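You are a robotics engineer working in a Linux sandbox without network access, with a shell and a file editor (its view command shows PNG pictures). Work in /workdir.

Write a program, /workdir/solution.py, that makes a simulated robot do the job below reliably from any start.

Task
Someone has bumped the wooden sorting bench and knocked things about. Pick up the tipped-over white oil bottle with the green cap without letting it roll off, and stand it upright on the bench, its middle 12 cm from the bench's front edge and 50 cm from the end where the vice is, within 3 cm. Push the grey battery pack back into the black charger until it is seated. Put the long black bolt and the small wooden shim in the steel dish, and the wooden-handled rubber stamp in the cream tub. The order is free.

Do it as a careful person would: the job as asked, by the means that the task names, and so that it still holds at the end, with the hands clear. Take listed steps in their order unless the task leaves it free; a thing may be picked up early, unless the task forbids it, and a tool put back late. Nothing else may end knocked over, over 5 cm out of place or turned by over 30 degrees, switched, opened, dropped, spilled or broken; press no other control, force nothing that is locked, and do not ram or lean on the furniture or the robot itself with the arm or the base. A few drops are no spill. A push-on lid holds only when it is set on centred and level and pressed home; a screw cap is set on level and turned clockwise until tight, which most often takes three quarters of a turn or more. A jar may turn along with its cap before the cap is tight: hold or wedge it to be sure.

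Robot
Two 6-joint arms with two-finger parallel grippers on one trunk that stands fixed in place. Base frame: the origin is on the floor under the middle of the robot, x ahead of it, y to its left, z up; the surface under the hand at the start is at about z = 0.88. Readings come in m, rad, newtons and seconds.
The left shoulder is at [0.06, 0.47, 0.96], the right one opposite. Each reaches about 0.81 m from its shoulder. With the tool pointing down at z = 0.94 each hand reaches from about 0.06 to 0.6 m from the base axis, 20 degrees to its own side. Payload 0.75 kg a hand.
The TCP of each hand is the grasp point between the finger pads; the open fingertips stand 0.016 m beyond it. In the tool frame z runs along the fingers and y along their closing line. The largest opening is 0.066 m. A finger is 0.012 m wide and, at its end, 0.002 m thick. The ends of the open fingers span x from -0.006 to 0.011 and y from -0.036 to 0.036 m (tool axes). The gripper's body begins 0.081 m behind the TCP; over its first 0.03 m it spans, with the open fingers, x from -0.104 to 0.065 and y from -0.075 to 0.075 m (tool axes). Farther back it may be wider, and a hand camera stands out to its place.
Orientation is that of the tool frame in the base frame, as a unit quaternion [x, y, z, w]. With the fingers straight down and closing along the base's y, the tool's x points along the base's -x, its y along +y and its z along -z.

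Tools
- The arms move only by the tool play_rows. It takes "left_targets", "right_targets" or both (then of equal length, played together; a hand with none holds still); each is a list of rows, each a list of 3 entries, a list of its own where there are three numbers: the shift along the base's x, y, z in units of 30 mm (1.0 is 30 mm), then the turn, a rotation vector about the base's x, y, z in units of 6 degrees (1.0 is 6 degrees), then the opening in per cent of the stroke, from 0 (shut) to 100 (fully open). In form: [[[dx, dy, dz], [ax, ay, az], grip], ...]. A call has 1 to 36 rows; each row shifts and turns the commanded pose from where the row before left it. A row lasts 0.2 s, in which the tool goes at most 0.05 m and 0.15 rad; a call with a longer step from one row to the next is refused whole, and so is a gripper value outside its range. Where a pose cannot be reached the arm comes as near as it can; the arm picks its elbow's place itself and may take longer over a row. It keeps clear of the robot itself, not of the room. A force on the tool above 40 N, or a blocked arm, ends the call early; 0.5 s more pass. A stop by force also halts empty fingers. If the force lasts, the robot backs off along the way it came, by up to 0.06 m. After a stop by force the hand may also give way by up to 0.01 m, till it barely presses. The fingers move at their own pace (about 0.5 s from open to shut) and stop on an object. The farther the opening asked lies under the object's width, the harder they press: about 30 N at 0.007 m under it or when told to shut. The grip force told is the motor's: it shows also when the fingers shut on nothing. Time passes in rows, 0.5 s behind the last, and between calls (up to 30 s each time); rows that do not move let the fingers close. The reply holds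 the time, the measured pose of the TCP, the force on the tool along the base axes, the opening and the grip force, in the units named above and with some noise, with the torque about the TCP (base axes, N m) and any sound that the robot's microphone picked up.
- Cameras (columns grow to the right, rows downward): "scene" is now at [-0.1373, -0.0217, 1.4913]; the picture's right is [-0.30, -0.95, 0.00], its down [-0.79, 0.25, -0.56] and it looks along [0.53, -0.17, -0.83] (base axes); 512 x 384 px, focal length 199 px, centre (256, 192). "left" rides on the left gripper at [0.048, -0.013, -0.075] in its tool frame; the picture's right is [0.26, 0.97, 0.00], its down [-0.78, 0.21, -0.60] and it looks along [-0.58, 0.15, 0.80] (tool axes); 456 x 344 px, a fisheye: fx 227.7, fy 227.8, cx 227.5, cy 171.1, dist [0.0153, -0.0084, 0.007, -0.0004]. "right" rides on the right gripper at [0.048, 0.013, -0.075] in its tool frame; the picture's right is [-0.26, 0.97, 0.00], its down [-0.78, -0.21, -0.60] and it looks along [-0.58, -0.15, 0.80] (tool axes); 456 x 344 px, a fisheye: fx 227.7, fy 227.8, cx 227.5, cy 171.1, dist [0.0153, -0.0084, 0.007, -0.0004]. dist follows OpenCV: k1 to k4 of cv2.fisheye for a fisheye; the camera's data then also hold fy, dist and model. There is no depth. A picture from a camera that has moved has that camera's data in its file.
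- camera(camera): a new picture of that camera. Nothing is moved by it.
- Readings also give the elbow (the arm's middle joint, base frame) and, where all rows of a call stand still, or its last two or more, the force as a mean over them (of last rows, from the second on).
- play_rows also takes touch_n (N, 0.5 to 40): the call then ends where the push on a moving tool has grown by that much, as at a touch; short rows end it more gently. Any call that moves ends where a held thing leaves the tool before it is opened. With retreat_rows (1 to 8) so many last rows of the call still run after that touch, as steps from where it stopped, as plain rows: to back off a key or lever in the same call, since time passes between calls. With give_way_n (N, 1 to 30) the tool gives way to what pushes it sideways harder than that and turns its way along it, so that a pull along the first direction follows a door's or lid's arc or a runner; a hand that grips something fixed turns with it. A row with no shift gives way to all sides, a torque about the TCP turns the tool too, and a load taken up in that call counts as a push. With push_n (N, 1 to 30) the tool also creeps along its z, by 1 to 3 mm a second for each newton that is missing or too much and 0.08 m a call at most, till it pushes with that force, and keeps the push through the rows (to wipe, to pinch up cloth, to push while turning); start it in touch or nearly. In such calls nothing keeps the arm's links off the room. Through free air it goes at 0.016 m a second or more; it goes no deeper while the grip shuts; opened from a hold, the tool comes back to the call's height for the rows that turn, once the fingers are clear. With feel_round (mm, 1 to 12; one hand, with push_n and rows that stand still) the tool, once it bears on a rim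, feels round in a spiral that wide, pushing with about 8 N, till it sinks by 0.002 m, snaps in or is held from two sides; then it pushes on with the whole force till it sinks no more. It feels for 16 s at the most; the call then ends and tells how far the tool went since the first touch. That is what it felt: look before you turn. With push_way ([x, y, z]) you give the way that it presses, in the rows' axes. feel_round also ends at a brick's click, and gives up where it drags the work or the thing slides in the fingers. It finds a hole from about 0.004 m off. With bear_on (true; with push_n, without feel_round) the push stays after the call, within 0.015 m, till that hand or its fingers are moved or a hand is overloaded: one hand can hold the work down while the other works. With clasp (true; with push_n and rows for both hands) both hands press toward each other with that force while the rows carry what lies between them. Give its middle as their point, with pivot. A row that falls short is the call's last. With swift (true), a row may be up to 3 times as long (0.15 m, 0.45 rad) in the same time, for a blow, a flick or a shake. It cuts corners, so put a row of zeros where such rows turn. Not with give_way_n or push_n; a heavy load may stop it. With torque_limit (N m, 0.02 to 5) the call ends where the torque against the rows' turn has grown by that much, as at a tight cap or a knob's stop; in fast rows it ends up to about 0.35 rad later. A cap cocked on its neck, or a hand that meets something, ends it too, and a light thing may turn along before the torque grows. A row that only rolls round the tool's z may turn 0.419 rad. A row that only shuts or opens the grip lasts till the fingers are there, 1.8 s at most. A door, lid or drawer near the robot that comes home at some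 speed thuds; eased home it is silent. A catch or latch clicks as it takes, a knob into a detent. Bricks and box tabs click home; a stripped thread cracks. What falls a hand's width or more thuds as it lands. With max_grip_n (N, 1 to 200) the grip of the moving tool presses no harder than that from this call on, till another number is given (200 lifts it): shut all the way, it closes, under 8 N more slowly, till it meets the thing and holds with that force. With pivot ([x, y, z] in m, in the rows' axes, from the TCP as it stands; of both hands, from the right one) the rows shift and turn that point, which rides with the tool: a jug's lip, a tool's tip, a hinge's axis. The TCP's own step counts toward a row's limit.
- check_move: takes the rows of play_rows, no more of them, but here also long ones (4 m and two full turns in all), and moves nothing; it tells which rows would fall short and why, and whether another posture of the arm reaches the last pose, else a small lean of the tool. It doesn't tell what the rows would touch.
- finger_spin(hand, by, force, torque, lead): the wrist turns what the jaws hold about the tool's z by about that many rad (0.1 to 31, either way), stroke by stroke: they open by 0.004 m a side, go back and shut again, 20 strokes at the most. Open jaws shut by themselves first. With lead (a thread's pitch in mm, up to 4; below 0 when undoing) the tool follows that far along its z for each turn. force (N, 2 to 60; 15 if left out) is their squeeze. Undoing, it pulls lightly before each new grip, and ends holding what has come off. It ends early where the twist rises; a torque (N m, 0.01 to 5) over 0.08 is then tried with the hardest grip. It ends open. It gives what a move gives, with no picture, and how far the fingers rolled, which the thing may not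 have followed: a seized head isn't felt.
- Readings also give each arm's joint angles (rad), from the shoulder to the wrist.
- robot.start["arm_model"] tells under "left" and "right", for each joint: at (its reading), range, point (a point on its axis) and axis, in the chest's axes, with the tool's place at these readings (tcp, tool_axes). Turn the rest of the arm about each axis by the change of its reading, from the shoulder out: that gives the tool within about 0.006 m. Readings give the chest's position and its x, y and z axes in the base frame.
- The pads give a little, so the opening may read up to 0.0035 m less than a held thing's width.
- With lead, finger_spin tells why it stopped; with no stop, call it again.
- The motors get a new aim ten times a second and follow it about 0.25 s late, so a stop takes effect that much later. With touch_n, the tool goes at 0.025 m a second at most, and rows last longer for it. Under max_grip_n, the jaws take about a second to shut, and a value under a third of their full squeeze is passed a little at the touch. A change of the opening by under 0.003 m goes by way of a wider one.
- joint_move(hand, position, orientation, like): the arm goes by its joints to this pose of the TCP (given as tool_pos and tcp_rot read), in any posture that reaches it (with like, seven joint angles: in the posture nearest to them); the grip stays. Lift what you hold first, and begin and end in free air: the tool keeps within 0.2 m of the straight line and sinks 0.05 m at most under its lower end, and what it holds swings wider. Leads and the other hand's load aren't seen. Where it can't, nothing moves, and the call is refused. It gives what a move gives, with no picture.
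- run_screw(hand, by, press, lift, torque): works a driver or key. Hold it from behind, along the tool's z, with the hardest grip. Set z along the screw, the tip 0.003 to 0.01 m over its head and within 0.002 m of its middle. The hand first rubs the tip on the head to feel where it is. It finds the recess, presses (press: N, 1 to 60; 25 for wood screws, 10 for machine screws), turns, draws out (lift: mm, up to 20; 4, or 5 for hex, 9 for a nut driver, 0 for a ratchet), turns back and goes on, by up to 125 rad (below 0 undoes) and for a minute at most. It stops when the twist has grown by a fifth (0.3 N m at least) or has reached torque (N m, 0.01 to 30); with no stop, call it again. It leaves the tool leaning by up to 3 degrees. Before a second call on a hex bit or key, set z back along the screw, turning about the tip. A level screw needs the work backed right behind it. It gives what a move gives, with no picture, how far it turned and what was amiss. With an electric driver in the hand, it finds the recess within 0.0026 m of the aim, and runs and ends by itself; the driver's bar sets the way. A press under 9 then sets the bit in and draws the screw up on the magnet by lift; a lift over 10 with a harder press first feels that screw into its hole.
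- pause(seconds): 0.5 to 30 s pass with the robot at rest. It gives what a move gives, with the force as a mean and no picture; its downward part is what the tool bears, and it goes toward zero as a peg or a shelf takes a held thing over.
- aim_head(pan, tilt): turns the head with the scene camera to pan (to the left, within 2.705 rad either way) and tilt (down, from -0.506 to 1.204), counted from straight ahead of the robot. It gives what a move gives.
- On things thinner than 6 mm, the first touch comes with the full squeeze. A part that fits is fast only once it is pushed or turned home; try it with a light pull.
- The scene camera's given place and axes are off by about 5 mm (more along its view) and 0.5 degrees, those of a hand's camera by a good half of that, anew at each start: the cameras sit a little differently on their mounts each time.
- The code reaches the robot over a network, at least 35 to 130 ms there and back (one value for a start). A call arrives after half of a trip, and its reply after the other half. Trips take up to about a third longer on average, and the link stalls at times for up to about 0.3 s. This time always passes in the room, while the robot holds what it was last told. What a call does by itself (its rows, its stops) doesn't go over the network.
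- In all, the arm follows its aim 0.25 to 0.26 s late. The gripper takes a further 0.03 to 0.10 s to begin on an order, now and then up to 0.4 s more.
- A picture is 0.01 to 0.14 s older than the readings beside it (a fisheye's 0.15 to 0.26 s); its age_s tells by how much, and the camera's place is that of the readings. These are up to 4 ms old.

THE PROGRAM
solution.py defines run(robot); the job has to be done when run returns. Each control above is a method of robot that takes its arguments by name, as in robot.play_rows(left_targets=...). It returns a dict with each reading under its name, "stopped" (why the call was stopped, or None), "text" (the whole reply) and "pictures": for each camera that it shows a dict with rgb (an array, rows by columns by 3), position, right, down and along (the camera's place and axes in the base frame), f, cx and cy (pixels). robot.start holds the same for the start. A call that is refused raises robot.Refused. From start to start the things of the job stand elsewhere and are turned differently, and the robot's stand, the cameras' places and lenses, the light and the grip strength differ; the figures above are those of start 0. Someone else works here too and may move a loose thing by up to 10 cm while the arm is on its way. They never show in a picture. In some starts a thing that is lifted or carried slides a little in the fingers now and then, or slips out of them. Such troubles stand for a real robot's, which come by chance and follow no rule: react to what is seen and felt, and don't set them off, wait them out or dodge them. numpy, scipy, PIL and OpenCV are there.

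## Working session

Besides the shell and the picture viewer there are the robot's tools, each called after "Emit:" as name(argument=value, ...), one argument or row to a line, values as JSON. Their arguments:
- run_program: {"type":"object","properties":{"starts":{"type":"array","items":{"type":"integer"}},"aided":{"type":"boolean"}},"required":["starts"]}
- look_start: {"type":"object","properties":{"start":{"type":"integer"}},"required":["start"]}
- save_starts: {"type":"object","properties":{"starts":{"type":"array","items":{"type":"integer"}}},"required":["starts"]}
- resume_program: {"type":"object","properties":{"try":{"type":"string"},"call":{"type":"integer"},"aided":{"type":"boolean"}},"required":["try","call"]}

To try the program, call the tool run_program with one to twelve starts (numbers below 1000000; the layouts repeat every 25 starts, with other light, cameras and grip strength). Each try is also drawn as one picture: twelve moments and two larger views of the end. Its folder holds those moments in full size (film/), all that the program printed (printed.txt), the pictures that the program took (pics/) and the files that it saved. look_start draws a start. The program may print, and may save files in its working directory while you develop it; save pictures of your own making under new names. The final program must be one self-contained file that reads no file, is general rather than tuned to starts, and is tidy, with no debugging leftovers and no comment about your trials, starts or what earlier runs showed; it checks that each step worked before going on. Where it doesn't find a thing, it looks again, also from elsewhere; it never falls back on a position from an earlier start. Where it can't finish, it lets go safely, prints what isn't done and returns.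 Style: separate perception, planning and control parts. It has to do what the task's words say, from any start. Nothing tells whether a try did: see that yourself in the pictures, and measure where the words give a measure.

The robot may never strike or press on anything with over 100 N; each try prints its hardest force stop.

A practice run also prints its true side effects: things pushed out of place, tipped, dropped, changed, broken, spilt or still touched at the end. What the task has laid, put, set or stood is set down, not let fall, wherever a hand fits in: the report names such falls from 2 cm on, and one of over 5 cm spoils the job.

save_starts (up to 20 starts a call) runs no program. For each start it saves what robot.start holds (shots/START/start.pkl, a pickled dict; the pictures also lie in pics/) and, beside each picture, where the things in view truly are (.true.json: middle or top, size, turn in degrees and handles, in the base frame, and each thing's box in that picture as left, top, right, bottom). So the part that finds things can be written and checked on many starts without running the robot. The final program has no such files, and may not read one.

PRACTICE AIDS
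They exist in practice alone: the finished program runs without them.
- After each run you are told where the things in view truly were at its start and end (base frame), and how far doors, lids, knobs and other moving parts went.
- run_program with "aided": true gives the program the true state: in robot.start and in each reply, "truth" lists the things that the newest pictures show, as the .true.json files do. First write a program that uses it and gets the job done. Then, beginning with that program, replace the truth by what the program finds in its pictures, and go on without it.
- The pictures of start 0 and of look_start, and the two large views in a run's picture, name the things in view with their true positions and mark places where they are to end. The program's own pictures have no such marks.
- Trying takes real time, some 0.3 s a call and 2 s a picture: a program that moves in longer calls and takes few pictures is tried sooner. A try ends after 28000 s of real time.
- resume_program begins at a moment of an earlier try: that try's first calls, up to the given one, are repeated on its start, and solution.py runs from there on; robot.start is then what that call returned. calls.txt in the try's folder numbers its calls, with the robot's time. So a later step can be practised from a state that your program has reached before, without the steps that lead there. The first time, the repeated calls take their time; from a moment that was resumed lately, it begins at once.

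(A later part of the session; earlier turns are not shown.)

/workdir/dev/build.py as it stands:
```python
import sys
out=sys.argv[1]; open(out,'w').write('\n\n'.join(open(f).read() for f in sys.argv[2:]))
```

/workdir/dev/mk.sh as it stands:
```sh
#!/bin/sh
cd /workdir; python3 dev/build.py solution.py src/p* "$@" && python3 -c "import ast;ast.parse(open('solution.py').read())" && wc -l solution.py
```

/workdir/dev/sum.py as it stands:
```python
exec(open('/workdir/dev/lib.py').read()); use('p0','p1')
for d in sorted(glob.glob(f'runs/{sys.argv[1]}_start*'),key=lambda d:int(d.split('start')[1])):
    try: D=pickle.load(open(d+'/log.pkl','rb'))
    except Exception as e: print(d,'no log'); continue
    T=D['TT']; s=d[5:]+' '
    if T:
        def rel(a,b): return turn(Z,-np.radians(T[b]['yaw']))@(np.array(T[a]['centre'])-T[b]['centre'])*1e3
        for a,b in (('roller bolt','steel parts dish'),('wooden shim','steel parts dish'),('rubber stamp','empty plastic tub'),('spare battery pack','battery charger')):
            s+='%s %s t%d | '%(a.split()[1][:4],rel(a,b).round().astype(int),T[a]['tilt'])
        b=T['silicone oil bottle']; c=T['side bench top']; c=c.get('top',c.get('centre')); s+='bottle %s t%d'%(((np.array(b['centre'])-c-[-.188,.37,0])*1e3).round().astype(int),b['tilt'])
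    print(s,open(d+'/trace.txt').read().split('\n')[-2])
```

```bash
cd /workdir; sed -n 251,600p src/p6_job.py; cat dev/log.py
```

```text
                    self.tracker.search(views, around)
        if any(arm.held for arm in self.arms.values()):
            return
        for _ in range(2):
            if self.world.lost:
                self.tracker.search(self.sweep(self.look))
        self.world.lost.clear()

    def seek_afresh(self, name):
        self.tracker.lose(name, self.world.middle(name))
        self.seek()

    def look_at(self, arm, name, count, focus=None):
        """Pictures of a thing from close by and from several sides."""
        points = apply(self.world.poses[name], thinned(MODELS[name].hull, 0.025))
        postures = lookouts(self.world, arm, points, name, count, 0.03, self.rng)
        return self.tour(arm, postures, 0.03, lambda arm: self.look(arm, focus))

    def inspect(self, arm, name, count=2):
        """Measure a thing with an empty hand's camera."""
        arm.set_opening(MAX_GAP)
        views = self.look_at(arm, name, count)
        if views and name in self.world.poses:
            self.tracker.confirm(name, views)
        self.check_world()

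    def check_world(self):
        if self.world.lost:
            raise Setback('the ' + ' and the '.join(self.world.lost) + ' is not where it was')

    def check_hold(self, arm):
        if arm.held and arm.gap < 0.3 * arm.held.width:
            name = arm.held.name
            self.tracker.lose(name, apply(arm.tool, arm.load.mean(0)))
            arm.held = None
            raise Setback(f'the {name} is no longer between the fingers')

    # Handling

    def grip(self, arm, plan):
        name, planned = plan.held.name, self.world.poses[plan.held.name]

        def grasp():
            self.look(arm, name)
            self.check_world()
            if MODELS[name].apart(planned, self.world.poses[name]) > 5 * MM:
                raise Setback(f'the {name} has moved')
            return self.world.poses[name] @ inverse(plan.held.place)

        arm.set_opening(plan.opening)
        goal = planned @ inverse(plan.held.place)
        way = way_out(goal)
        self.travel(arm, raised(arm.kin, arm.kin.joints(goal), HOVER, way))
        self.descend(arm, grasp(), 4 * MM, way)
        goal = grasp()
        arm.settle(shifted(goal, 3 * MM * way), tolerance=1.5 * MM)
        arm.sink_to(goal)
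        arm.set_opening(0.0)
        if not max(plan.held.width - 5 * MM, MM) < arm.gap < plan.held.width + 3 * MM:
            gap = arm.gap
            arm.set_opening(plan.opening)
            raise Setback(f'the fingers shut to {gap / MM:.0f} mm on the {name}')
        off = difference(inverse(arm.tool) @ self.world.poses[name], plan.held.place)
        arm.held = replace(plan.held, place=nudged(plan.held.place, off * [1, 0, 1, 0, 0, 0]))
        self.tracker.forget(name)

    def pick(self, arm, plan):
        self.grip(arm, plan)
        self.rise(arm, 0.022)
        self.look(arm)

    def roll(self, arm, plan, goals):
        """Take a thing to its goal without lifting it off the bench."""
        self.grip(arm, plan)
        try:
            held = arm.held
            path = arm.posture(goals.tools(held, arm.tool @ held.place, plan.goal))
            if arm.kin.freedom(path).min() < -0.08 or self.world.room(arm.kin, path, arm.gap).min() < -Gripper.BODY_MARGIN:
                raise Setback(f'there is no room to roll the {held.name}')
            arm.follow(path[:-1], 0.006, contact=True)
            arm.set_opening(held.width + RELEASE_MARGIN / 2)
            arm.follow(path[-1:], 0.006, contact=True)
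        finally:
            self.release(arm, HOVER)

    def carry(self, arm, make_goals, target):
        """Bring the held thing over the best of its goals as the pictures now show them; returns goals and pose."""
        near, target_shown = None, target is None
        for _ in range(10):
            self.check_hold(arm)
            self.seek()
            if target and target not in self.world.poses:
                raise Setback(f'the {target} is not found')
            goals = make_goals(self.world)
            plan = plan_release(self.world, arm.kin, arm.held, goals, near=near)
            if plan is None:
                raise Setback(f'there is no way to put the {arm.held.name} there')
            near = arm.kin.joints(plan.goal @ inverse(arm.held.place))
            above = raised(arm.kin, near, goals.rise, goals.way(plan.goal))
            off = difference(arm.kin.tool(above), arm.tool)
            if length(off[:3]) < 0.008 and length(off[3:]) < 0.08:
                return goals, plan.goal
            self.travel(arm, above)
            known = self.world.poses.get(target)
            self.look(arm, target)
            if not target_shown and self.world.poses.get(target, 0) is known:
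                self.look_at(arm, target, 1, target)
            target_shown = True
        raise Setback('the hand does not come to rest over the place')

    def release(self, arm, height, way=UP):
        self.check_hold(arm)
        held, arm.held = arm.held, None
        self.tracker.note(held.name, arm.tool @ held.place)
        arm.set_opening(max(held.width, arm.gap) + RELEASE_MARGIN)
        if abs(arm.tool[Z, Y]) > 0.6:  # one finger is under the thing
            self.rise(arm, 0.04, -arm.tool[:3, Z])
        self.rise(arm, max(height, HOVER), way)

    def set_down(self, arm, make_goals, target=None):
        for _ in range(3):
            goals, place = self.carry(arm, make_goals, target)
            held, goal, way = arm.held, place @ inverse(arm.held.place), goals.way(place)
            self.descend(arm, goal, 4 * MM, way)
            if not target:
                self.look(arm)
            if MODELS[held.name].apart(held.place, arm.held.place) < 4 * MM:
                break
            self.rise(arm, goals.rise, way)
        else:
            raise Setback(f'the {held.name} keeps shifting in the fingers')
        arm.settle(shifted(goal, 3 * MM * UP), tolerance=2 * MM)
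        arm.step_to(shifted(goal, -MM * UP), contact=True)
        self.release(arm, goals.rise, way)
        if not target:
            self.tracker.note(held.name, place)

    def enter_socket(self, arm, charger, seat):
        """Try the held thing's foot on the socket, each time at the likeliest place left, until it goes in.

        Returns the tool's pose for the seat, or None if something has gone out of place and has to be sought first.
        """
        offsets = disc(7 * MM, 0.5 * MM)
        chances = np.exp(-length(offsets) / (2 * MM))
        for misses in range(6):
            self.look(arm, charger)
            self.check_hold(arm)
            if self.world.lost:
                return None
            if misses and arm.held.doubtful:
                raise Setback(f'the {arm.held.name} does not sit in the fingers as it should')
            if apply(inverse(arm.held.place), Gripper.PAD)[Z] > 2 * MODELS[arm.held.name].half[Z] + MM:
                raise Setback(f'the {arm.held.name} has slid to the fingertips')
            socket, foot = self.world.poses[charger] @ seat, arm.held.place[:3, 3]

            def over(height):
                return socket @ pose(p=offsets[np.argmax(chances)] + (SOCKET_DEPTH + height) * UP) @ inverse(arm.held.place)

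            arm.settle(over(4 * MM), foot, 0.7 * MM)
            arm.step_to(over(-2 * MM), foot, contact=True)
            touched = apply(inverse(socket) @ arm.tool, foot)
            for depth in (7 * MM, 12 * MM):
                arm.step_to(over(-depth), foot, contact=True)
            landed = apply(inverse(socket) @ arm.tool, foot)
            if landed[Z] < SOCKET_DEPTH - 6 * MM:
                return socket @ pose(p=landed * [1, 1, 0]) @ inverse(arm.held.place)
            arm.follow([arm.posture(over(7 * MM))], 0.005)
            for tried in (touched, landed):
                chances *= 1 - 0.55 * np.exp(-(length(offsets - tried * [1, 1, 0]) / (1.4 * MM)) ** 2)
        raise Setback('the socket is not felt where it is seen')

    def push_home(self, arm, goal, way):
        """Push on past a goal, harder each time, until something snaps; returns whether it did."""
        snaps = arm.snaps
        for beyond in (-7, 4, 12, 20, 30):
            arm.follow([arm.posture(shifted(goal, -beyond * MM * way))], 0.006, contact=True)
            if beyond > 0 and arm.snaps > snaps:
                break
        arm.relax()
        return arm.snaps > snaps

    def seat(self, arm, make_goals, charger):
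        """Put the held thing into the socket and let go; returns whether it was heard to snap in."""
        pushes = 0
        for _ in range(5):
            goals, place = self.carry(arm, make_goals, charger)
            way = goals.way(place)
            self.descend(arm, place @ inverse(arm.held.place), SOCKET_DEPTH + 7 * MM, way)
            goal = self.enter_socket(arm, charger, inverse(self.world.poses[charger]) @ place)
            snapped = goal is not None and self.push_home(arm, goal, way)
            pushes += goal is not None
            if not snapped and pushes == 3:
                self.look(arm)
            height = max((arm.tool @ arm.held.place - place)[:3, 3] @ way, 0)
            if snapped or pushes == 3 and height < 3 * MM and not arm.held.doubtful:
                self.release(arm, HOVER, way)
                return snapped
            self.rise(arm, max(goals.rise - height, 0.01), way)
        raise Setback(f'the {arm.held.name} does not snap in')

    # Choosing and doing the tasks

    def plan(self, task):
        """The best way to do a task, and whether it only leads to a spot from which to take the thing up again."""
        goals = task.goals(self.world)
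        if not len(goals.costs):
            return None, False
        direct = plan_transfer(self.world, self.kinematics, task.name, goals)
        if direct and direct.cost < self.GOOD_PLAN or not task.MAY_RELAY:
            return direct, False
        relay = plan_relay(self.world, self.kinematics, task.name, goals, direct.cost - 2 if direct else np.inf, self.rng)
        return relay or direct, relay is not None

    def choose(self, tasks):
        """The first task with a good plan, or else the one with the best."""
        best = None, None, None
        for task in tasks:
            plan, relay = self.plan(task)
            if plan and (best[1] is None or plan.cost < best[1].cost):
                best = task, plan, relay
            if plan and (plan.cost < self.GOOD_PLAN or tight_only(self.world, plan)):
                return task, plan, relay
        return best

    def attempt(self, task, plan, relay):
        arm = self.employ(plan.kin.side)
        if task.target and not relay:
            self.inspect(arm, task.target, task.LOOKS_AT_TARGET)
        self.inspect(arm, task.name)
        if task.done(self.world):
            return
        plan, relay = self.plan(task)
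        if plan is None:
            raise Setback('no grasp leads there')
        arm = self.employ(plan.kin.side)
        if relay:
            self.pick(arm, plan)
            self.set_down(arm, lambda world: goals_near(world, task.name, plan.goal))
        else:
            task.perform(self, arm, plan)
            if task.name in self.world.poses:
                self.inspect(arm, task.name)

    def lift_clear(self, arm):
        low = BENCH_Z + 0.11 - arm.tool[Z, 3]
        if low > 0.01:
            self.rise(arm, min(low, HOVER), UP if arm.held else way_out(arm.tool))

    def put_aside(self, arm):
        """Set what is held on a free spot; failing that, lower it onto what lies below and let go."""
        name, here = arm.held.name, arm.tool[:3, 3]
        try:
            self.set_down(arm, lambda world: goals_free(world, name, here, 0 if MODELS[name].slender else 2))
        except Setback:
            self.check_hold(arm)
            if arm.held:
                path = raised(arm.kin, arm.q, np.arange(0, -0.3, -3 * MM))
                free = self.world.room(arm.kin, np.nan_to_num(path), arm.gap, arm.load) > 0
                arm.follow(path[:max(np.argmin(free & (arm.kin.freedom(path) > -0.08)), 1)], contact=True)
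                self.release(arm, HOVER)

    def free_hands(self):
        """Lift the hands clear and put down what they hold."""
        for arm in self.arms.values():
            for _ in range(3):
                try:
                    self.check_hold(arm)
                    self.lift_clear(arm)
                    if arm.held:
                        self.put_aside(arm)
                    break
                except Setback as setback:
                    print(f'While freeing the {arm.side} hand: {setback}.')

    def step(self, agenda):
        """Find what is missing and make one attempt at a task; returns whether there was one to make."""
        if any(arm.held for arm in self.arms.values()):
            raise Setback('a hand is not free yet')
        self.seek()
        agenda.revise(self.tracker)
        left = [task for task in agenda.tasks if task.ready(self.world) and not task.done(self.world)]
        task, plan, relay = self.choose([task for task in left if task.tries < self.MOST_TRIES])
        if task:
            task.tries += 1
            self.attempt(task, plan, relay)
        return task is not None

    def work(self, agenda):
        self.survey(agenda.things())
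        last_looks = 1
        for _ in range(self.MOST_STEPS):
            try:
                if not self.step(agenda):
                    unseen = [name for name in agenda.things() if name not in self.world.poses]
                    if not (unseen and last_looks):
                        return
                    last_looks -= 1
                    self.world.lost = dict.fromkeys(unseen, apply(self.world.bench, BENCH_MIDDLE))
            except Setback as setback:
                print(f'Starting the step afresh: {setback}.')
                self.free_hands()

    def withdraw(self):
        self.free_hands()
        for arm in self.arms.values():
            try:
                self.park(arm)
            except Setback as setback:
                print(f'The {arm.side} hand stays where it is: {setback}.')


def run(robot):
    worker, agenda = Worker(robot), Agenda()
    try:
        worker.work(agenda)
    except Exception as trouble:
        print(f'Stopped early: {trouble!r}.')
    worker.withdraw()
    for task in agenda.tasks:
        if not (worker.world and task.complete(worker.world)):
            print(f'Not done: {task.text}.')
import pickle as _pickle, time as _time, traceback as _tb
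LOG=[]; VIEWS=[]; TRUTH={}; _out=open('trace.txt','w'); _T0=_time.time(); CALLS=[0]
def say(*a):
    print(*a,file=_out,flush=True)
class _Robot:
    def __init__(s,r): s._r=r; s.t=0
    def __getattr__(s,k):
        f=getattr(s._r,k)
        if k in('start','Refused'): return f
        def g(**kw):
            r=f(**kw); CALLS[0]+=1; s.t=r.get('t',s.t)
            if 'truth' in r and k=='camera': TRUTH.update({t['name']:t for t in r['truth']}); s.truth=r['truth']
            extra=[l for l in r['text'].split('\n') if l and not any(l.startswith(p) for p in('t:','left_','right_','chest','head','left j','right j'))] if k!='camera' else []
            extra=[e[:60] for e in extra if not e.startswith(('stops so far','stopped in'))]
            if r.get('stopped') or extra: say('   <%d %s> %s | %s'%(CALLS[0],k,r.get('stopped'),extra))
            return r
        return g
def _wrap():
    f0=Arm.follow; p0=Arm.picture
    def follow(self,path,*a,**k):
        b=dict(kind='follow',side=self.side,q0=self.q.copy(),aim0=self.aim.copy(),path=np.atleast_2d(path).copy(),k=k,held=self.held and self.held.name)
        try: return f0(self,path,*a,**k)
        finally:
            b.update(q=self.q.copy(),aim=self.aim.copy(),call=CALLS[0],reply={k:v for k,v in self.reply.items() if k not in('pictures','text','arm_model','truth')}); LOG.append(b)
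    def picture(self):
        v=p0(self); VIEWS.append(v); LOG.append(dict(kind='pic',side=self.side,q=v.q.copy(),gap=v.gap,rgb=v.rgb,t=self.reply['t'],call=CALLS[0],truth=getattr(self.robot,'truth',None),held0=self.held and (self.held.name,self.held.place,self.held.width))); return v
    Arm.follow=follow; Arm.picture=picture
    def traced(cls,name,show=None):
        f=getattr(cls,name)
        def g(self,*a,**k):
            say('[%d t=%.0f] %s'%(CALLS[0],RB.t,name),*[x for x in a if isinstance(x,str)],*[x.side for x in a if isinstance(x,Arm)])
            r=f(self,*a,**k)
            if show: show(self,r,*a)
            return r
        setattr(cls,name,g)
    for n in('survey','inspect','grip','roll','carry','release','free_hands','seat','put_aside','push_home'): traced(Worker,n)
    st0=Arm.step_to
    def step_to(self,goal,point=Gripper.PAD,contact=False):
        st0(self,goal,point,contact); w=WORKER.world
        if contact and self.held and point is not Gripper.PAD and 'charger' in w.poses: say('   probe',((apply(inverse(w.poses['charger'])@self.tool,point)-SEAT)*1e3).round(1))
    Arm.step_to=step_to
    def plan(self,r,task):
        p,relay=r
        if p:
            a=self.world.poses[task.name]@inverse(p.held.place); b=p.goal@inverse(p.held.place)
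            say('   plan',task.name,p.kin.side,'RELAY'*relay,'cost %.1f tilt %.0f %.0f q2 %.2f %.2f open %.0f'%(p.cost,np.degrees(np.arccos(-a[2,2])),np.degrees(np.arccos(-b[2,2])),p.kin.joints(a)[2],p.kin.joints(b)[2],p.opening*1e3))
        else: say('   plan',task.name,'NONE')
    traced(Worker,'plan',plan)
    l0=Worker.look
    def look(self,arm,focus=None):
        before=dict(self.world.poses); h=arm.held; v=l0(self,arm,focus); L=[l for l in LOG if l['kind']=='pic'][-1]
        L.update(poses=dict(self.world.poses),focus=focus,held=arm.held and (arm.held.name,arm.held.place,arm.held.width))
        s='   look #%d corr %s'%(len(VIEWS)-1,(arm.correction*1e3).round(1))
        for n,p in before.items():
            if n not in self.world.poses: s+=' LOST '+n
            elif self.world.poses[n] is not p: s+=' %s %.1f (%.2f)'%(n,MODELS[n].apart(p,self.world.poses[n])*1e3,agreement(MODELS[n],self.world.poses[n],[v],self.world.bodies([n])))
            elif n==focus: s+=' %s unchanged'%n
        say(s); return v
    Worker.look=look
    h0=fit_held
    def fh(held,view,others):
        r=h0(held,view,others); m=pose(p=MODELS[held.name].middle); say('   held',held.name,'score %.2f'%agreement(MODELS[held.name],view.tool@r.place,[view],others),'' if r.place is held.place else ('SLID',(difference(r.place@m,held.place@m)*1e3).round(1).tolist()),'gap %.1f'%(view.gap*1e3)); return r
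    globals()['fit_held']=fh
    c0=Tracker.confirm
    def confirm(self,name,views):
        p=self.world.poses[name]; c0(self,name,views); w=self.world
        say('   confirm',name,'LOST' if name in w.lost else '%.1f mm score %.2f'%(MODELS[name].apart(p,w.poses[name])*1e3,agreement(MODELS[name],w.poses[name],views,w.bodies([name]))))
    Tracker.confirm=confirm
    s0=Tracker.search
    def search(self,views,around=None):
        lost=list(self.world.lost); s0(self,views,around); w=self.world
        say('   search',len(views),around is None,{n:None if n in w.lost else (w.middle(n).round(3).tolist(),round(agreement(MODELS[n],w.poses[n],best_views(MODELS[n],w.poses[n],views,w.bodies([n]),7),w.bodies([n])),2)) for n in lost})
    Tracker.search=search
    w0=Worker.__init__
    def init(self,robot): w0(self,robot); globals()['WORKER']=self
    Worker.__init__=init
np.set_printoptions(suppress=True,linewidth=200)
_wrap(); _run=run; _print=print
def print(*a,**k):
    if 'file' not in k: _print('!!',*a,file=_out,flush=True)
    if a and str(a[0]).startswith('Stopped early'): say(_tb.format_exc())
    if not(a and str(a[0]).startswith('   >>')): _print(*a,**k)
def run(robot):
    global RB
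    RB=_Robot(robot)
    try: _run(RB)
    except BaseException: say(_tb.format_exc()); raise
    finally:
        for l,v in zip([l for l in LOG if l['kind']=='pic'],VIEWS): l['pose']=v.pose; l['error']=v.kin.error
        say('calls',CALLS[0],'pics',len(VIEWS),'real %.0f'%(_time.time()-_T0),'t',RB.t)
        _pickle.dump(dict(start=robot.start,log=LOG,TT=TRUTH,bench=WORKER.world and WORKER.world.bench,poses=WORKER.world and WORKER.world.poses),open('log.pkl','wb'))
```

```bash
cd /workdir; cp -r src tmp/src_025; dev/mk.sh dev/log.py; df -h . | tail -1
```

```text
2605 solution.py
/dev/vda        252G  5.5G   76G   7% /
```

Emit:
run_program(
  starts=[216,217,218,219,220,221,222,254],
  aided=true,
)

```text
start 216: the program ran to its end; ended at 460 s after 200 calls; force stops 0; side effects: none; picture: runs/025_start216/film.png
truly, at the start (base frame, m): battery charger middle [0.595, -0.327, 0.904], turned -121.0 degrees; roller bolt middle [0.382, -0.055, 0.884], turned -90.0 degrees; steel parts dish middle [0.604, -0.052, 0.901], turned -54.0 degrees; wooden shim middle [0.329, -0.178, 0.89], turned -153.0 degrees; silicone oil bottle middle [0.344, -0.437, 0.902], turned 2.0 degrees; side bench top top [0.538, -0.52, 0.88], turned -90.0 degrees; rubber stamp middle [0.35, -0.32, 0.919], turned -90.0 degrees; empty plastic tub middle [0.319, 0.047, 0.91], turned 154.0 degrees; spare battery pack middle [0.29, -0.07, 0.907], turned -90.0 degrees; vice jaw middle [0.233, 0.22, 0.95], slid to -0.0 (shut 0.0, open 0.08); vice screw bar middle [0.158, 0.22, 0.926], turned to -0.0 degrees (shut 0.0, open 200.0); lid middle [0.344, -0.494, 0.902], turned 2.0 degrees
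truly, at the end (base frame, m): battery charger middle [0.594, -0.327, 0.904], turned -120.0 degrees; roller bolt middle [0.579, -0.07, 0.898], turned 92.0 degrees; steel parts dish middle [0.604, -0.052, 0.901], turned -54.0 degrees; wooden shim middle [0.599, -0.046, 0.907], turned -152.0 degrees; silicone oil bottle middle [0.349, -0.154, 0.941], turned 180.0 degrees; side bench top top [0.538, -0.52, 0.88], turned -90.0 degrees; rubber stamp middle [0.323, 0.046, 0.923], turned -16.0 degrees; empty plastic tub middle [0.32, 0.046, 0.91], turned 155.0 degrees; ink pad middle [0.31, -0.68, 0.888], turned -90.0 degrees; motor test switch middle [0.43, -0.8, 0.951], turned to 0.0 degrees (shut 0.0, open 60.0); parts scale tare button middle [0.464, -0.555, 0.899], slid to -0.0 (shut 0.0, open 0.002)
truly, parts that move: vice jaw slides from 0 (shut) to 80 (open) mm: -0 at the start, -0 to -0 on the way, -0 at the end; vice screw bar turns from 0 (shut) to 200 (open) degrees: -0 at the start, -0 to -0 on the way, -0 at the end; motor test switch turns from 0 (shut) to 60 (open) degrees: 0 at the start, 0 to 0 on the way, 0 at the end; second second small parts cabinet drawer slides from 0 (shut) to 125 (open) mm: 0 at the start, 0 to 0 on the way, 0 at the end; second left small parts cabinet drawer slides from 0 (shut) to 125 (open) mm: 0 at the start, 0 to 0 on the way, 0 at the end; top second small parts cabinet drawer slides from 0 (shut) to 125 (open) mm: 0 at the start, 0 to 0 on the way, 0 at the end; top left small parts cabinet drawer slides from 0 (shut) to 125 (open) mm: 0 at the start, 0 to 0 on the way, 0 at the end; third second small parts cabinet drawer slides from 0 (shut) to 125 (open) mm: 0 at the start, 0 to 0 on the way, 0 at the end

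start 217: the program ran to its end; ended at 533 s after 246 calls; force stops 0; side effects: none; picture: runs/025_start217/film.png
truly, at the start (base frame, m): battery charger middle [0.583, -0.266, 0.904], turned -128.0 degrees; roller bolt middle [0.432, -0.005, 0.884], turned -90.0 degrees; steel parts dish middle [0.629, -0.066, 0.901], turned 72.0 degrees; wooden shim middle [0.314, -0.256, 0.89], turned -116.0 degrees; silicone oil bottle middle [0.394, -0.387, 0.902], turned 2.0 degrees; side bench top top [0.588, -0.47, 0.88], turned -90.0 degrees; rubber stamp middle [0.4, -0.269, 0.919], turned -90.0 degrees; empty plastic tub middle [0.396, 0.125, 0.91], turned -21.0 degrees; vice jaw middle [0.283, 0.27, 0.95], slid to -0.0 (shut 0.0, open 0.08); vice screw bar middle [0.208, 0.27, 0.926], turned to -0.0 degrees (shut 0.0, open 200.0); spare battery pack middle [0.34, -0.02, 0.907], turned -90.0 degrees; lid middle [0.394, -0.444, 0.902], turned 2.0 degrees
truly, at the end (base frame, m): battery charger middle [0.583, -0.266, 0.904], turned -127.0 degrees; roller bolt middle [0.639, -0.094, 0.899], turned -65.0 degrees; steel parts dish middle [0.629, -0.066, 0.901], turned 72.0 degrees; wooden shim middle [0.627, -0.063, 0.904], turned 47.0 degrees; silicone oil bottle middle [0.401, -0.104, 0.941], turned 1.0 degrees; side bench top top [0.588, -0.47, 0.88], turned -90.0 degrees; rubber stamp middle [0.396, 0.125, 0.923], turned 91.0 degrees; empty plastic tub middle [0.396, 0.125, 0.91], turned -21.0 degrees; ink pad middle [0.36, -0.63, 0.888], turned -90.0 degrees; motor test switch middle [0.48, -0.75, 0.951], turned to 0.0 degrees (shut 0.0, open 60.0); parts scale tare button middle [0.514, -0.505, 0.899], slid to -0.0 (shut 0.0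, open 0.002)
truly, parts that move: vice jaw slides from 0 (shut) to 80 (open) mm: -0 at the start, -0 to -0 on the way, -0 at the end; vice screw bar turns from 0 (shut) to 200 (open) degrees: -0 at the start, -0 to -0 on the way, -0 at the end; motor test switch turns from 0 (shut) to 60 (open) degrees: 0 at the start, 0 to 0 on the way, 0 at the end; top left small parts cabinet drawer slides from 0 (shut) to 125 (open) mm: 0 at the start, 0 to 0 on the way, 0 at the end; second left small parts cabinet drawer slides from 0 (shut) to 125 (open) mm: 0 at the start, 0 to 0 on the way, 0 at the end; top second small parts cabinet drawer slides from 0 (shut) to 125 (open) mm: 0 at the start, 0 to 0 on the way, 0 at the end; second second small parts cabinet drawer slides from 0 (shut) to 125 (open) mm: 0 at the start, 0 to 0 on the way, 0 at the end; left side bench drawer slides from 0 (shut) to 385 (open) mm: 0 at the start, 0 to 0 on the way, 0 at the end

start 218: the program ran to its end; ended at 483 s after 204 calls; force stops 0; side effects: none; picture: runs/025_start218/film.png
truly, at the start (base frame, m): battery charger middle [0.659, -0.276, 0.904], turned -62.0 degrees; roller bolt middle [0.432, -0.005, 0.884], turned -90.0 degrees; steel parts dish middle [0.635, -0.046, 0.901], turned 118.0 degrees; wooden shim middle [0.406, -0.102, 0.89], turned 108.0 degrees; silicone oil bottle middle [0.394, -0.387, 0.902], turned 2.0 degrees; side bench top top [0.588, -0.47, 0.88], turned -90.0 degrees; rubber stamp middle [0.4, -0.269, 0.919], turned -90.0 degrees; empty plastic tub middle [0.464, 0.122, 0.91], turned 96.0 degrees; vice jaw middle [0.283, 0.27, 0.95], slid to -0.0 (shut 0.0, open 0.08); vice screw bar middle [0.208, 0.27, 0.926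], turned to -0.0 degrees (shut 0.0, open 200.0); spare battery pack middle [0.34, -0.02, 0.907], turned -90.0 degrees
truly, at the end (base frame, m): battery charger middle [0.658, -0.276, 0.904], turned -63.0 degrees; roller bolt middle [0.607, -0.05, 0.898], turned 156.0 degrees; steel parts dish middle [0.635, -0.046, 0.901], turned 118.0 degrees; wooden shim middle [0.635, -0.048, 0.907], turned 34.0 degrees; silicone oil bottle middle [0.4, -0.102, 0.941], turned 134.0 degrees; side bench top top [0.588, -0.47, 0.88], turned -90.0 degrees; rubber stamp middle [0.47, 0.118, 0.923], turned -172.0 degrees; empty plastic tub middle [0.464, 0.122, 0.91], turned 96.0 degrees; ink pad middle [0.36, -0.63, 0.888], turned -90.0 degrees; motor test switch middle [0.48, -0.75, 0.951], turned to 0.0 degrees (shut 0.0, open 60.0); parts scale tare button middle [0.514, -0.505, 0.899], slid to -0.0 (shut 0.0, open 0.002); vice jaw middle [0.283, 0.27, 0.95], slid to -0.0 (shut 0.0, open 0.08)
truly, parts that move: vice jaw slides from 0 (shut) to 80 (open) mm: -0 at the start, -0 to -0 on the way, -0 at the end; vice screw bar turns from 0 (shut) to 200 (open) degrees: -0 at the start, -0 to -0 on the way, -0 at the end; motor test switch turns from 0 (shut) to 60 (open) degrees: 0 at the start, 0 to 0 on the way, 0 at the end; second left small parts cabinet drawer slides from 0 (shut) to 125 (open) mm: 0 at the start, 0 to 0 on the way, 0 at the end; top left small parts cabinet drawer slides from 0 (shut) to 125 (open) mm: 0 at the start, 0 to 0 on the way, 0 at the end; second second small parts cabinet drawer slides from 0 (shut) to 125 (open) mm: 0 at the start, 0 to 0 on the way, 0 at the end; left side bench drawer slides from 0 (shut) to 385 (open) mm: 0 at the start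, 0 to 0 on the way, 0 at the end; second third small parts cabinet drawer slides from 0 (shut) to 125 (open) mm: 0 at the start, 0 to 0 on the way, 0 at the end

start 219: the program ran to its end; ended at 522 s after 232 calls; force stops 0; side effects: none; picture: runs/025_start219/film.png
truly, at the start (base frame, m): battery charger middle [0.564, -0.104, 0.904], turned -47.0 degrees; roller bolt middle [0.482, 0.145, 0.884], turned -90.0 degrees; steel parts dish middle [0.67, 0.114, 0.901], turned -92.0 degrees; wooden shim middle [0.458, 0.038, 0.89], turned 52.0 degrees; silicone oil bottle middle [0.444, -0.237, 0.902], turned 2.0 degrees; side bench top top [0.638, -0.32, 0.88], turned -90.0 degrees; rubber stamp middle [0.45, -0.119, 0.919], turned -90.0 degrees; empty plastic tub middle [0.477, 0.24, 0.91], turned 10.0 degrees; spare battery pack middle [0.39, 0.13, 0.907], turned -90.0 degrees; vice jaw middle [0.333, 0.42, 0.95], slid to -0.0 (shut 0.0, open 0.08); vice screw bar middle [0.258, 0.42, 0.926], turned to -0.0 degrees (shut 0.0, open 200.0); lid middle [0.444, -0.294, 0.902], turned 2.0 degrees
truly, at the end (base frame, m): battery charger middle [0.564, -0.104, 0.904], turned -48.0 degrees; roller bolt middle [0.657, 0.102, 0.899], turned 65.0 degrees; steel parts dish middle [0.67, 0.114, 0.901], turned -92.0 degrees; wooden shim middle [0.668, 0.109, 0.905], turned 165.0 degrees; silicone oil bottle middle [0.449, 0.049, 0.941], turned 31.0 degrees; side bench top top [0.638, -0.32, 0.88], turned -90.0 degrees; rubber stamp middle [0.48, 0.238, 0.923], turned -14.0 degrees; empty plastic tub middle [0.477, 0.24, 0.91], turned 10.0 degrees; vice screw bar middle [0.258, 0.42, 0.926], turned to -0.0 degrees (shut 0.0, open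 200.0); vice jaw middle [0.333, 0.42, 0.95], slid to -0.0 (shut 0.0, open 0.08); ink pad middle [0.41, -0.48, 0.888], turned -90.0 degrees; motor test switch middle [0.53, -0.6, 0.951], turned to 0.0 degrees (shut 0.0, open 60.0)
truly, parts that move: vice jaw slides from 0 (shut) to 80 (open) mm: -0 at the start, -0 to -0 on the way, -0 at the end; vice screw bar turns from 0 (shut) to 200 (open) degrees: -0 at the start, -0 to -0 on the way, -0 at the end; motor test switch turns from 0 (shut) to 60 (open) degrees: 0 at the start, 0 to 0 on the way, 0 at the end; second left small parts cabinet drawer slides from 0 (shut) to 125 (open) mm: 0 at the start, 0 to 0 on the way, 0 at the end; second second small parts cabinet drawer slides from 0 (shut) to 125 (open) mm: 0 at the start, 0 to 0 on the way, 0 at the end; top left small parts cabinet drawer slides from 0 (shut) to 125 (open) mm: 0 at the start, 0 to 0 on the way, 0 at the end; third left small parts cabinet drawer slides from 0 (shut) to 125 (open) mm: 0 at the start, 0 to 0 on the way, 0 at the end; top second small parts cabinet drawer slides from 0 (shut) to 125 (open) mm: 0 at the start, 0 to 0 on the way, 0 at the end

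start 220: the program ran to its end; ended at 458 s after 211 calls; force stops 0; side effects: none; picture: runs/025_start220/film.png
truly, at the start (base frame, m): battery charger middle [0.715, -0.301, 0.904], turned -83.0 degrees; roller bolt middle [0.482, -0.055, 0.884], turned -90.0 degrees; steel parts dish middle [0.676, -0.102, 0.901], turned -45.0 degrees; wooden shim middle [0.487, -0.215, 0.89], turned 153.0 degrees; silicone oil bottle middle [0.444, -0.437, 0.902], turned 2.0 degrees; side bench top top [0.638, -0.52, 0.88], turned -90.0 degrees; rubber stamp middle [0.45, -0.319, 0.919], turned -90.0 degrees; empty plastic tub middle [0.491, 0.071, 0.91], turned -76.0 degrees; spare battery pack middle [0.39, -0.07, 0.907], turned -90.0 degrees; vice jaw middle [0.333, 0.22, 0.95], slid to -0.0 (shut 0.0, open 0.08); vice screw bar middle [0.258, 0.22, 0.926], turned to -0.0 degrees (shut 0.0, open 200.0)
truly, at the end (base frame, m): battery charger middle [0.715, -0.302, 0.904], turned -83.0 degrees; roller bolt middle [0.685, -0.112, 0.898], turned 98.0 degrees; steel parts dish middle [0.676, -0.102, 0.901], turned -45.0 degrees; wooden shim middle [0.671, -0.094, 0.902], turned -151.0 degrees; silicone oil bottle middle [0.45, -0.152, 0.941], turned 119.0 degrees; side bench top top [0.638, -0.52, 0.88], turned -90.0 degrees; rubber stamp middle [0.495, 0.07, 0.923], turned 31.0 degrees; empty plastic tub middle [0.491, 0.071, 0.91], turned -76.0 degrees; ink pad middle [0.41, -0.68, 0.888], turned -90.0 degrees; motor test switch middle [0.53, -0.8, 0.951], turned to 0.0 degrees (shut 0.0, open 60.0)
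truly, parts that move: vice jaw slides from 0 (shut) to 80 (open) mm: -0 at the start, -0 to -0 on the way, -0 at the end; vice screw bar turns from 0 (shut) to 200 (open) degrees: -0 at the start, -0 to -0 on the way, -0 at the end; motor test switch turns from 0 (shut) to 60 (open) degrees: 0 at the start, 0 to 0 on the way, 0 at the end; second left small parts cabinet drawer slides from 0 (shut) to 125 (open) mm: 0 at the start, 0 to 0 on the way, 0 at the end; top left small parts cabinet drawer slides from 0 (shut) to 125 (open) mm: 0 at the start, 0 to 0 on the way, 0 at the end; second second small parts cabinet drawer slides from 0 (shut) to 125 (open) mm: 0 at the start, 0 to 0 on the way, 0 at the end; third left small parts cabinet drawer slides from 0 (shut) to 125 (open) mm: 0 at the start, 0 to 0 on the way, 0 at the end; top second small parts cabinet drawer slides from 0 (shut) to 125 (open) mm: 0 at the start, 0 to 0 on the way, 0 at the end

start 221: the program ran to its end; ended at 489 s after 207 calls; force stops 0; side effects: none; picture: runs/025_start221/film.png
truly, at the start (base frame, m): battery charger middle [0.634, -0.228, 0.904], turned -123.0 degrees; roller bolt middle [0.432, -0.005, 0.884], turned -90.0 degrees; steel parts dish middle [0.577, 0.016, 0.901], turned -154.0 degrees; wooden shim middle [0.297, -0.216, 0.89], turned 80.0 degrees; silicone oil bottle middle [0.394, -0.387, 0.902], turned 2.0 degrees; side bench top top [0.588, -0.47, 0.88], turned -90.0 degrees; rubber stamp middle [0.4, -0.269, 0.919], turned -90.0 degrees; empty plastic tub middle [0.343, 0.086, 0.91], turned -9.0 degrees; vice jaw middle [0.283, 0.27, 0.95], slid to -0.0 (shut 0.0, open 0.08); spare battery pack middle [0.34, -0.02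, 0.907], turned -90.0 degrees; vice screw bar middle [0.208, 0.27, 0.926], turned to -0.0 degrees (shut 0.0, open 200.0); lid middle [0.394, -0.444, 0.902], turned 2.0 degrees
truly, at the end (base frame, m): battery charger middle [0.635, -0.228, 0.904], turned -122.0 degrees; roller bolt middle [0.555, 0.009, 0.898], turned 48.0 degrees; steel parts dish middle [0.577, 0.016, 0.901], turned -154.0 degrees; wooden shim middle [0.577, 0.018, 0.907], turned 164.0 degrees; silicone oil bottle middle [0.4, -0.103, 0.941], turned -15.0 degrees; side bench top top [0.588, -0.47, 0.88], turned -90.0 degrees; rubber stamp middle [0.342, 0.085, 0.923], turned -89.0 degrees; empty plastic tub middle [0.343, 0.086, 0.91], turned -9.0 degrees; ink pad middle [0.36, -0.63, 0.888], turned -90.0 degrees; motor test switch middle [0.48, -0.75, 0.951], turned to 0.0 degrees (shut 0.0, open 60.0); parts scale tare button middle [0.514, -0.505, 0.899], slid to -0.0 (shut 0.0, open 0.002)
truly, parts that move: vice jaw slides from 0 (shut) to 80 (open) mm: -0 at the start, -0 to -0 on the way, -0 at the end; vice screw bar turns from 0 (shut) to 200 (open) degrees: -0 at the start, -0 to -0 on the way, -0 at the end; motor test switch turns from 0 (shut) to 60 (open) degrees: 0 at the start, 0 to 0 on the way, 0 at the end; second left small parts cabinet drawer slides from 0 (shut) to 125 (open) mm: 0 at the start, 0 to 0 on the way, 0 at the end; top left small parts cabinet drawer slides from 0 (shut) to 125 (open) mm: 0 at the start, 0 to 0 on the way, 0 at the end; second second small parts cabinet drawer slides from 0 (shut) to 125 (open) mm: 0 at the start, 0 to 0 on the way, 0 at the end; top second small parts cabinet drawer slides from 0 (shut) to 125 (open) mm: 0 at the start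, 0 to 0 on the way, 0 at the end; top right small parts cabinet drawer slides from 0 (shut) to 125 (open) mm: 0 at the start, 0 to 0 on the way, 0 at the end

start 222: the program ran to its end; ended at 476 s after 222 calls; force stops 0; side effects: none; picture: runs/025_start222/film.png
truly, at the start (base frame, m): battery charger middle [0.547, -0.197, 0.904], turned -86.0 degrees; roller bolt middle [0.432, -0.005, 0.884], turned -90.0 degrees; steel parts dish middle [0.576, -0.061, 0.901], turned -2.0 degrees; wooden shim middle [0.388, -0.159, 0.89], turned -4.0 degrees; silicone oil bottle middle [0.394, -0.387, 0.902], turned 2.0 degrees; side bench top top [0.588, -0.47, 0.88], turned -90.0 degrees; rubber stamp middle [0.4, -0.269, 0.919], turned -90.0 degrees; empty plastic tub middle [0.433, 0.128, 0.91], turned -148.0 degrees; vice jaw middle [0.283, 0.27, 0.95], slid to -0.0 (shut 0.0, open 0.08); vice screw bar middle [0.208, 0.27, 0.926], turned to -0.0 degrees (shut 0.0, open 200.0); spare battery pack middle [0.34, -0.02, 0.907], turned -90.0 degrees
truly, at the end (base frame, m): battery charger middle [0.547, -0.198, 0.904], turned -86.0 degrees; roller bolt middle [0.564, -0.078, 0.898], turned 94.0 degrees; steel parts dish middle [0.576, -0.061, 0.901], turned -2.0 degrees; wooden shim middle [0.568, -0.048, 0.905], turned 31.0 degrees; silicone oil bottle middle [0.401, -0.104, 0.941], turned 90.0 degrees; side bench top top [0.588, -0.47, 0.88], turned -90.0 degrees; rubber stamp middle [0.435, 0.131, 0.923], turned -14.0 degrees; empty plastic tub middle [0.433, 0.128, 0.91], turned -148.0 degrees; ink pad middle [0.36, -0.63, 0.888], turned -90.0 degrees; motor test switch middle [0.48, -0.75, 0.951], turned to 0.0 degrees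 (shut 0.0, open 60.0); parts scale tare button middle [0.514, -0.505, 0.899], slid to -0.0 (shut 0.0, open 0.002)
truly, parts that move: vice jaw slides from 0 (shut) to 80 (open) mm: -0 at the start, -0 to -0 on the way, -0 at the end; vice screw bar turns from 0 (shut) to 200 (open) degrees: -0 at the start, -0 to -0 on the way, -0 at the end; motor test switch turns from 0 (shut) to 60 (open) degrees: 0 at the start, 0 to 0 on the way, 0 at the end; top left small parts cabinet drawer slides from 0 (shut) to 125 (open) mm: 0 at the start, 0 to 0 on the way, 0 at the end; second left small parts cabinet drawer slides from 0 (shut) to 125 (open) mm: 0 at the start, 0 to 0 on the way, 0 at the end; top second small parts cabinet drawer slides from 0 (shut) to 125 (open) mm: 0 at the start, 0 to 0 on the way, 0 at the end; second second small parts cabinet drawer slides from 0 (shut) to 125 (open) mm: 0 at the start, 0 to 0 on the way, 0 at the end; top right small parts cabinet drawer slides from 0 (shut) to 125 (open) mm: 0 at the start, 0 to 0 on the way, 0 at the end

start 254: the program ran to its end; ended at 602 s after 257 calls; force stops 0; side effects: none; picture: runs/025_start254/film.png
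truly, at the start (base frame, m): battery charger middle [0.67, -0.393, 0.92], turned 67.0 degrees; roller bolt middle [0.382, -0.055, 0.884], turned -90.0 degrees; steel parts dish middle [0.535, -0.092, 0.901], turned -20.0 degrees; wooden shim middle [0.316, -0.174, 0.89], turned -115.0 degrees; silicone oil bottle middle [0.344, -0.437, 0.902], turned 2.0 degrees; side bench top top [0.538, -0.52, 0.88], turned -90.0 degrees; rubber stamp middle [0.35, -0.319, 0.919], turned -90.0 degrees; empty plastic tub middle [0.321, 0.048, 0.91], turned 152.0 degrees; ink pad middle [0.31, -0.68, 0.888], turned -90.0 degrees; vice jaw middle [0.233, 0.22, 0.95], slid to -0.0 (shut 0.0, open 0.08); motor test switch middle [0.43, -0.8, 0.951], turned to 0.0 degrees (shut 0.0, open 60.0); vice screw bar middle [0.158, 0.22, 0.926], turned to -0.0 degrees (shut 0.0, open 200.0); lid middle [0.344, -0.494, 0.902], turned 2.0 degrees
truly, at the end (base frame, m): battery charger middle [0.654, -0.374, 0.92], turned 73.0 degrees; roller bolt middle [0.523, -0.104, 0.898], turned 146.0 degrees; steel parts dish middle [0.535, -0.092, 0.901], turned -20.0 degrees; wooden shim middle [0.534, -0.089, 0.91], turned -4.0 degrees; silicone oil bottle middle [0.348, -0.152, 0.941], turned 180.0 degrees; side bench top top [0.538, -0.52, 0.88], turned -90.0 degrees; rubber stamp middle [0.321, 0.048, 0.923], turned -44.0 degrees; empty plastic tub middle [0.321, 0.048, 0.91], turned 152.0 degrees; ink pad middle [0.31, -0.68, 0.888], turned -90.0 degrees; motor test switch middle [0.43, -0.8, 0.951], turned to 0.0 degrees (shut 0.0, open 60.0); parts scale tare button middle [0.462, -0.555, 0.899], slid to -0.0 (shut 0.0, open 0.002)
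truly, parts that move: vice jaw slides from 0 (shut) to 80 (open) mm: -0 at the start, -0 to -0 on the way, -0 at the end; motor test switch turns from 0 (shut) to 60 (open) degrees: 0 at the start, 0 to 0 on the way, 0 at the end; vice screw bar turns from 0 (shut) to 200 (open) degrees: -0 at the start, -0 to -0 on the way, -0 at the end; second second small parts cabinet drawer slides from 0 (shut) to 125 (open) mm: 0 at the start, 0 to 0 on the way, 0 at the end; second left small parts cabinet drawer slides from 0 (shut) to 125 (open) mm: 0 at the start, 0 to 0 on the way, 0 at the end; top second small parts cabinet drawer slides from 0 (shut) to 125 (open) mm: 0 at the start, 0 to 0 on the way, 0 at the end; top left small parts cabinet drawer slides from 0 (shut) to 125 (open) mm: 0 at the start, 0 to 0 on the way, 0 at the end; third second small parts cabinet drawer slides from 0 (shut) to 125 (open) mm: 0 at the start, 0 to 0 on the way, 0 at the end
```

```bash
cd /workdir; python3 dev/sum.py 025; for d in runs/025_*; do echo $d; grep -h "!!\|LOST\|SLID\|heard" $d/trace.txt | cut -c1-170; tail -1 $d/trace.txt; done
```

```text
025_start216 bolt [  0 -31  -3] t86 | shim [-8 -1  6] t18 | stam [-3 -1 13] t0 | batt [ 1 20 23] t0 | bottle [-1 -4 61] t0 calls 200 pics 71 real 434 t 460.2
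025_start217 bolt [-24 -18  -2] t86 | shim [2 3 3] t0 | stam [ 0  0 13] t0 | batt [ 0 20 23] t0 | bottle [ 1 -4 61] t0 calls 246 pics 77 real 477 t 533.4
025_start218 bolt [10 27 -3] t86 | shim [-2  1  6] t14 | stam [-5 -6 13] t0 | batt [ 0 20 23] t0 | bottle [ 0 -2 61] t0 calls 204 pics 71 real 428 t 482.5
025_start219 bolt [ 12 -13  -2] t86 | shim [ 5 -2  4] t48 | stam [ 3 -2 13] t0 | batt [ 0 20 23] t0 | bottle [-1 -1 61] t0 calls 232 pics 80 real 462 t 521.9
025_start220 bolt [13 -1 -3] t87 | shim [-9  2  1] t79 | stam [ 2  4 13] t0 | batt [-1 20 23] t0 | bottle [ 0 -2 61] t0 calls 211 pics 73 real 430 t 458.4
025_start221 bolt [23 -3 -3] t87 | shim [-1 -2  6] t13 | stam [-1 -1 13] t0 | batt [ 0 20 23] t0 | bottle [ 0 -3 61] t0 calls 207 pics 71 real 425 t 489.0
025_start222 bolt [-11 -17  -3] t86 | shim [-8 13  4] t56 | stam [-3 -1 13] t0 | batt [-1 20 23] t0 | bottle [ 1 -4 61] t0 calls 222 pics 74 real 436 t 476.4
025_start254 bolt [ -7 -15  -3] t86 | shim [-2  2  9] t10 | stam [ 0  0 13] t0 | batt [-20  23   0] t90 | bottle [-2 -2 61] t0 calls 257 pics 91 real 538 t 602.2
runs/025_start216
   held shim score 0.72 ('SLID', [0.5, 0.3, 1.9, 1.1, 46.2, 1.4]) gap 11.0
   held stamp score 0.55 ('SLID', [-2.0, 0.0, 2.7, -0.8, -1.3, 0.1]) gap 29.6
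   held battery score 0.54 ('SLID', [1.4, 0.3, 4.5, 0.8, -0.7, -0.2]) gap 44.4
   <165 play_rows> None | ['heard: snap']
calls 200 pics 71 real 434 t 460.2
runs/025_start217
   held shim score 0.55 ('SLID', [-0.6, 0.3, 1.2, -0.3, -31.1, 1.0]) gap 10.5
   held battery score 0.58 ('SLID', [2.8, 0.2, 4.6, 0.4, -0.8, -0.1]) gap 44.0
   <212 play_rows> None | ['heard: snap']
calls 246 pics 77 real 477 t 533.4
runs/025_start218
   held stamp score 0.59 ('SLID', [-1.5, 0.1, 3.5, -0.7, -0.4, 0.3]) gap 30.0
   <169 play_rows> None | ['heard: snap']
calls 204 pics 71 real 428 t 482.5
runs/025_start219
   <198 play_rows> None | ['heard: snap']
calls 232 pics 80 real 462 t 521.9
runs/025_start220
   held stamp score 0.51 ('SLID', [2.6, -0.2, 0.0, 0.6, 0.3, -0.6]) gap 29.6
   <177 play_rows> None | ['heard: snap']
calls 211 pics 73 real 430 t 458.4
runs/025_start221
   <173 play_rows> None | ['heard: snap']
calls 207 pics 71 real 425 t 489.0
runs/025_start222
   <188 play_rows> None | ['heard: snap']
calls 222 pics 74 real 436 t 476.4
runs/025_start254
   held battery score 0.67 ('SLID', [1.6, 0.0, 6.3, 0.3, -59.5, -0.2]) gap 49.5
   <219 play_rows> None | ['heard: snap']
calls 257 pics 91 real 538 t 602.2
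```

```bash
cd /workdir; ls runs/025_start216 runs/025_start216/film; ls runs/025_start216/pics | tail -4; sed -n 160,170p runs/025_start216/calls.txt | cut -c1-300; cat runs/025_start216/printed.txt; cat dev/sum.py; cat dev/build.py
```

```text
runs/025_start216:
calls.txt
film
film.png
log.pkl
pics
printed.txt
solution.py
trace.txt

runs/025_start216/film:
00_0s.png
01_14s.png
02_43s.png
03_68s.png
04_89s.png
05_143s.png
06_187s.png
07_230s.png
08_274s.png
09_328s.png
10_408s.png
11_460s.png
230_right.json
230_right.png
232_right.json
232_right.png
160 367.5 s play_rows
161 369.5 s play_rows
162 370.9 s play_rows
163 372.3 s play_rows
164 374.6 s play_rows
165 376.8 s play_rows
166 378.3 s play_rows
167 379.3 s play_rows
168 382.5 s play_rows
169 383.4 s play_rows
170 386.9 s play_rows
exec(open('/workdir/dev/lib.py').read()); use('p0','p1')
for d in sorted(glob.glob(f'runs/{sys.argv[1]}_start*'),key=lambda d:int(d.split('start')[1])):
    try: D=pickle.load(open(d+'/log.pkl','rb'))
    except Exception as e: print(d,'no log'); continue
    T=D['TT']; s=d[5:]+' '
    if T:
        def rel(a,b): return turn(Z,-np.radians(T[b]['yaw']))@(np.array(T[a]['centre'])-T[b]['centre'])*1e3
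        for a,b in (('roller bolt','steel parts dish'),('wooden shim','steel parts dish'),('rubber stamp','empty plastic tub'),('spare battery pack','battery charger')):
            s+='%s %s t%d | '%(a.split()[1][:4],rel(a,b).round().astype(int),T[a]['tilt'])
        b=T['silicone oil bottle']; c=T['side bench top']; c=c.get('top',c.get('centre')); s+='bottle %s t%d'%(((np.array(b['centre'])-c-[-.188,.37,0])*1e3).round().astype(int),b['tilt'])
    print(s,open(d+'/trace.txt').read().split('\n')[-2])
import sys
out=sys.argv[1]; open(out,'w').write('\n\n'.join(open(f).read() for f in sys.argv[2:]))
```

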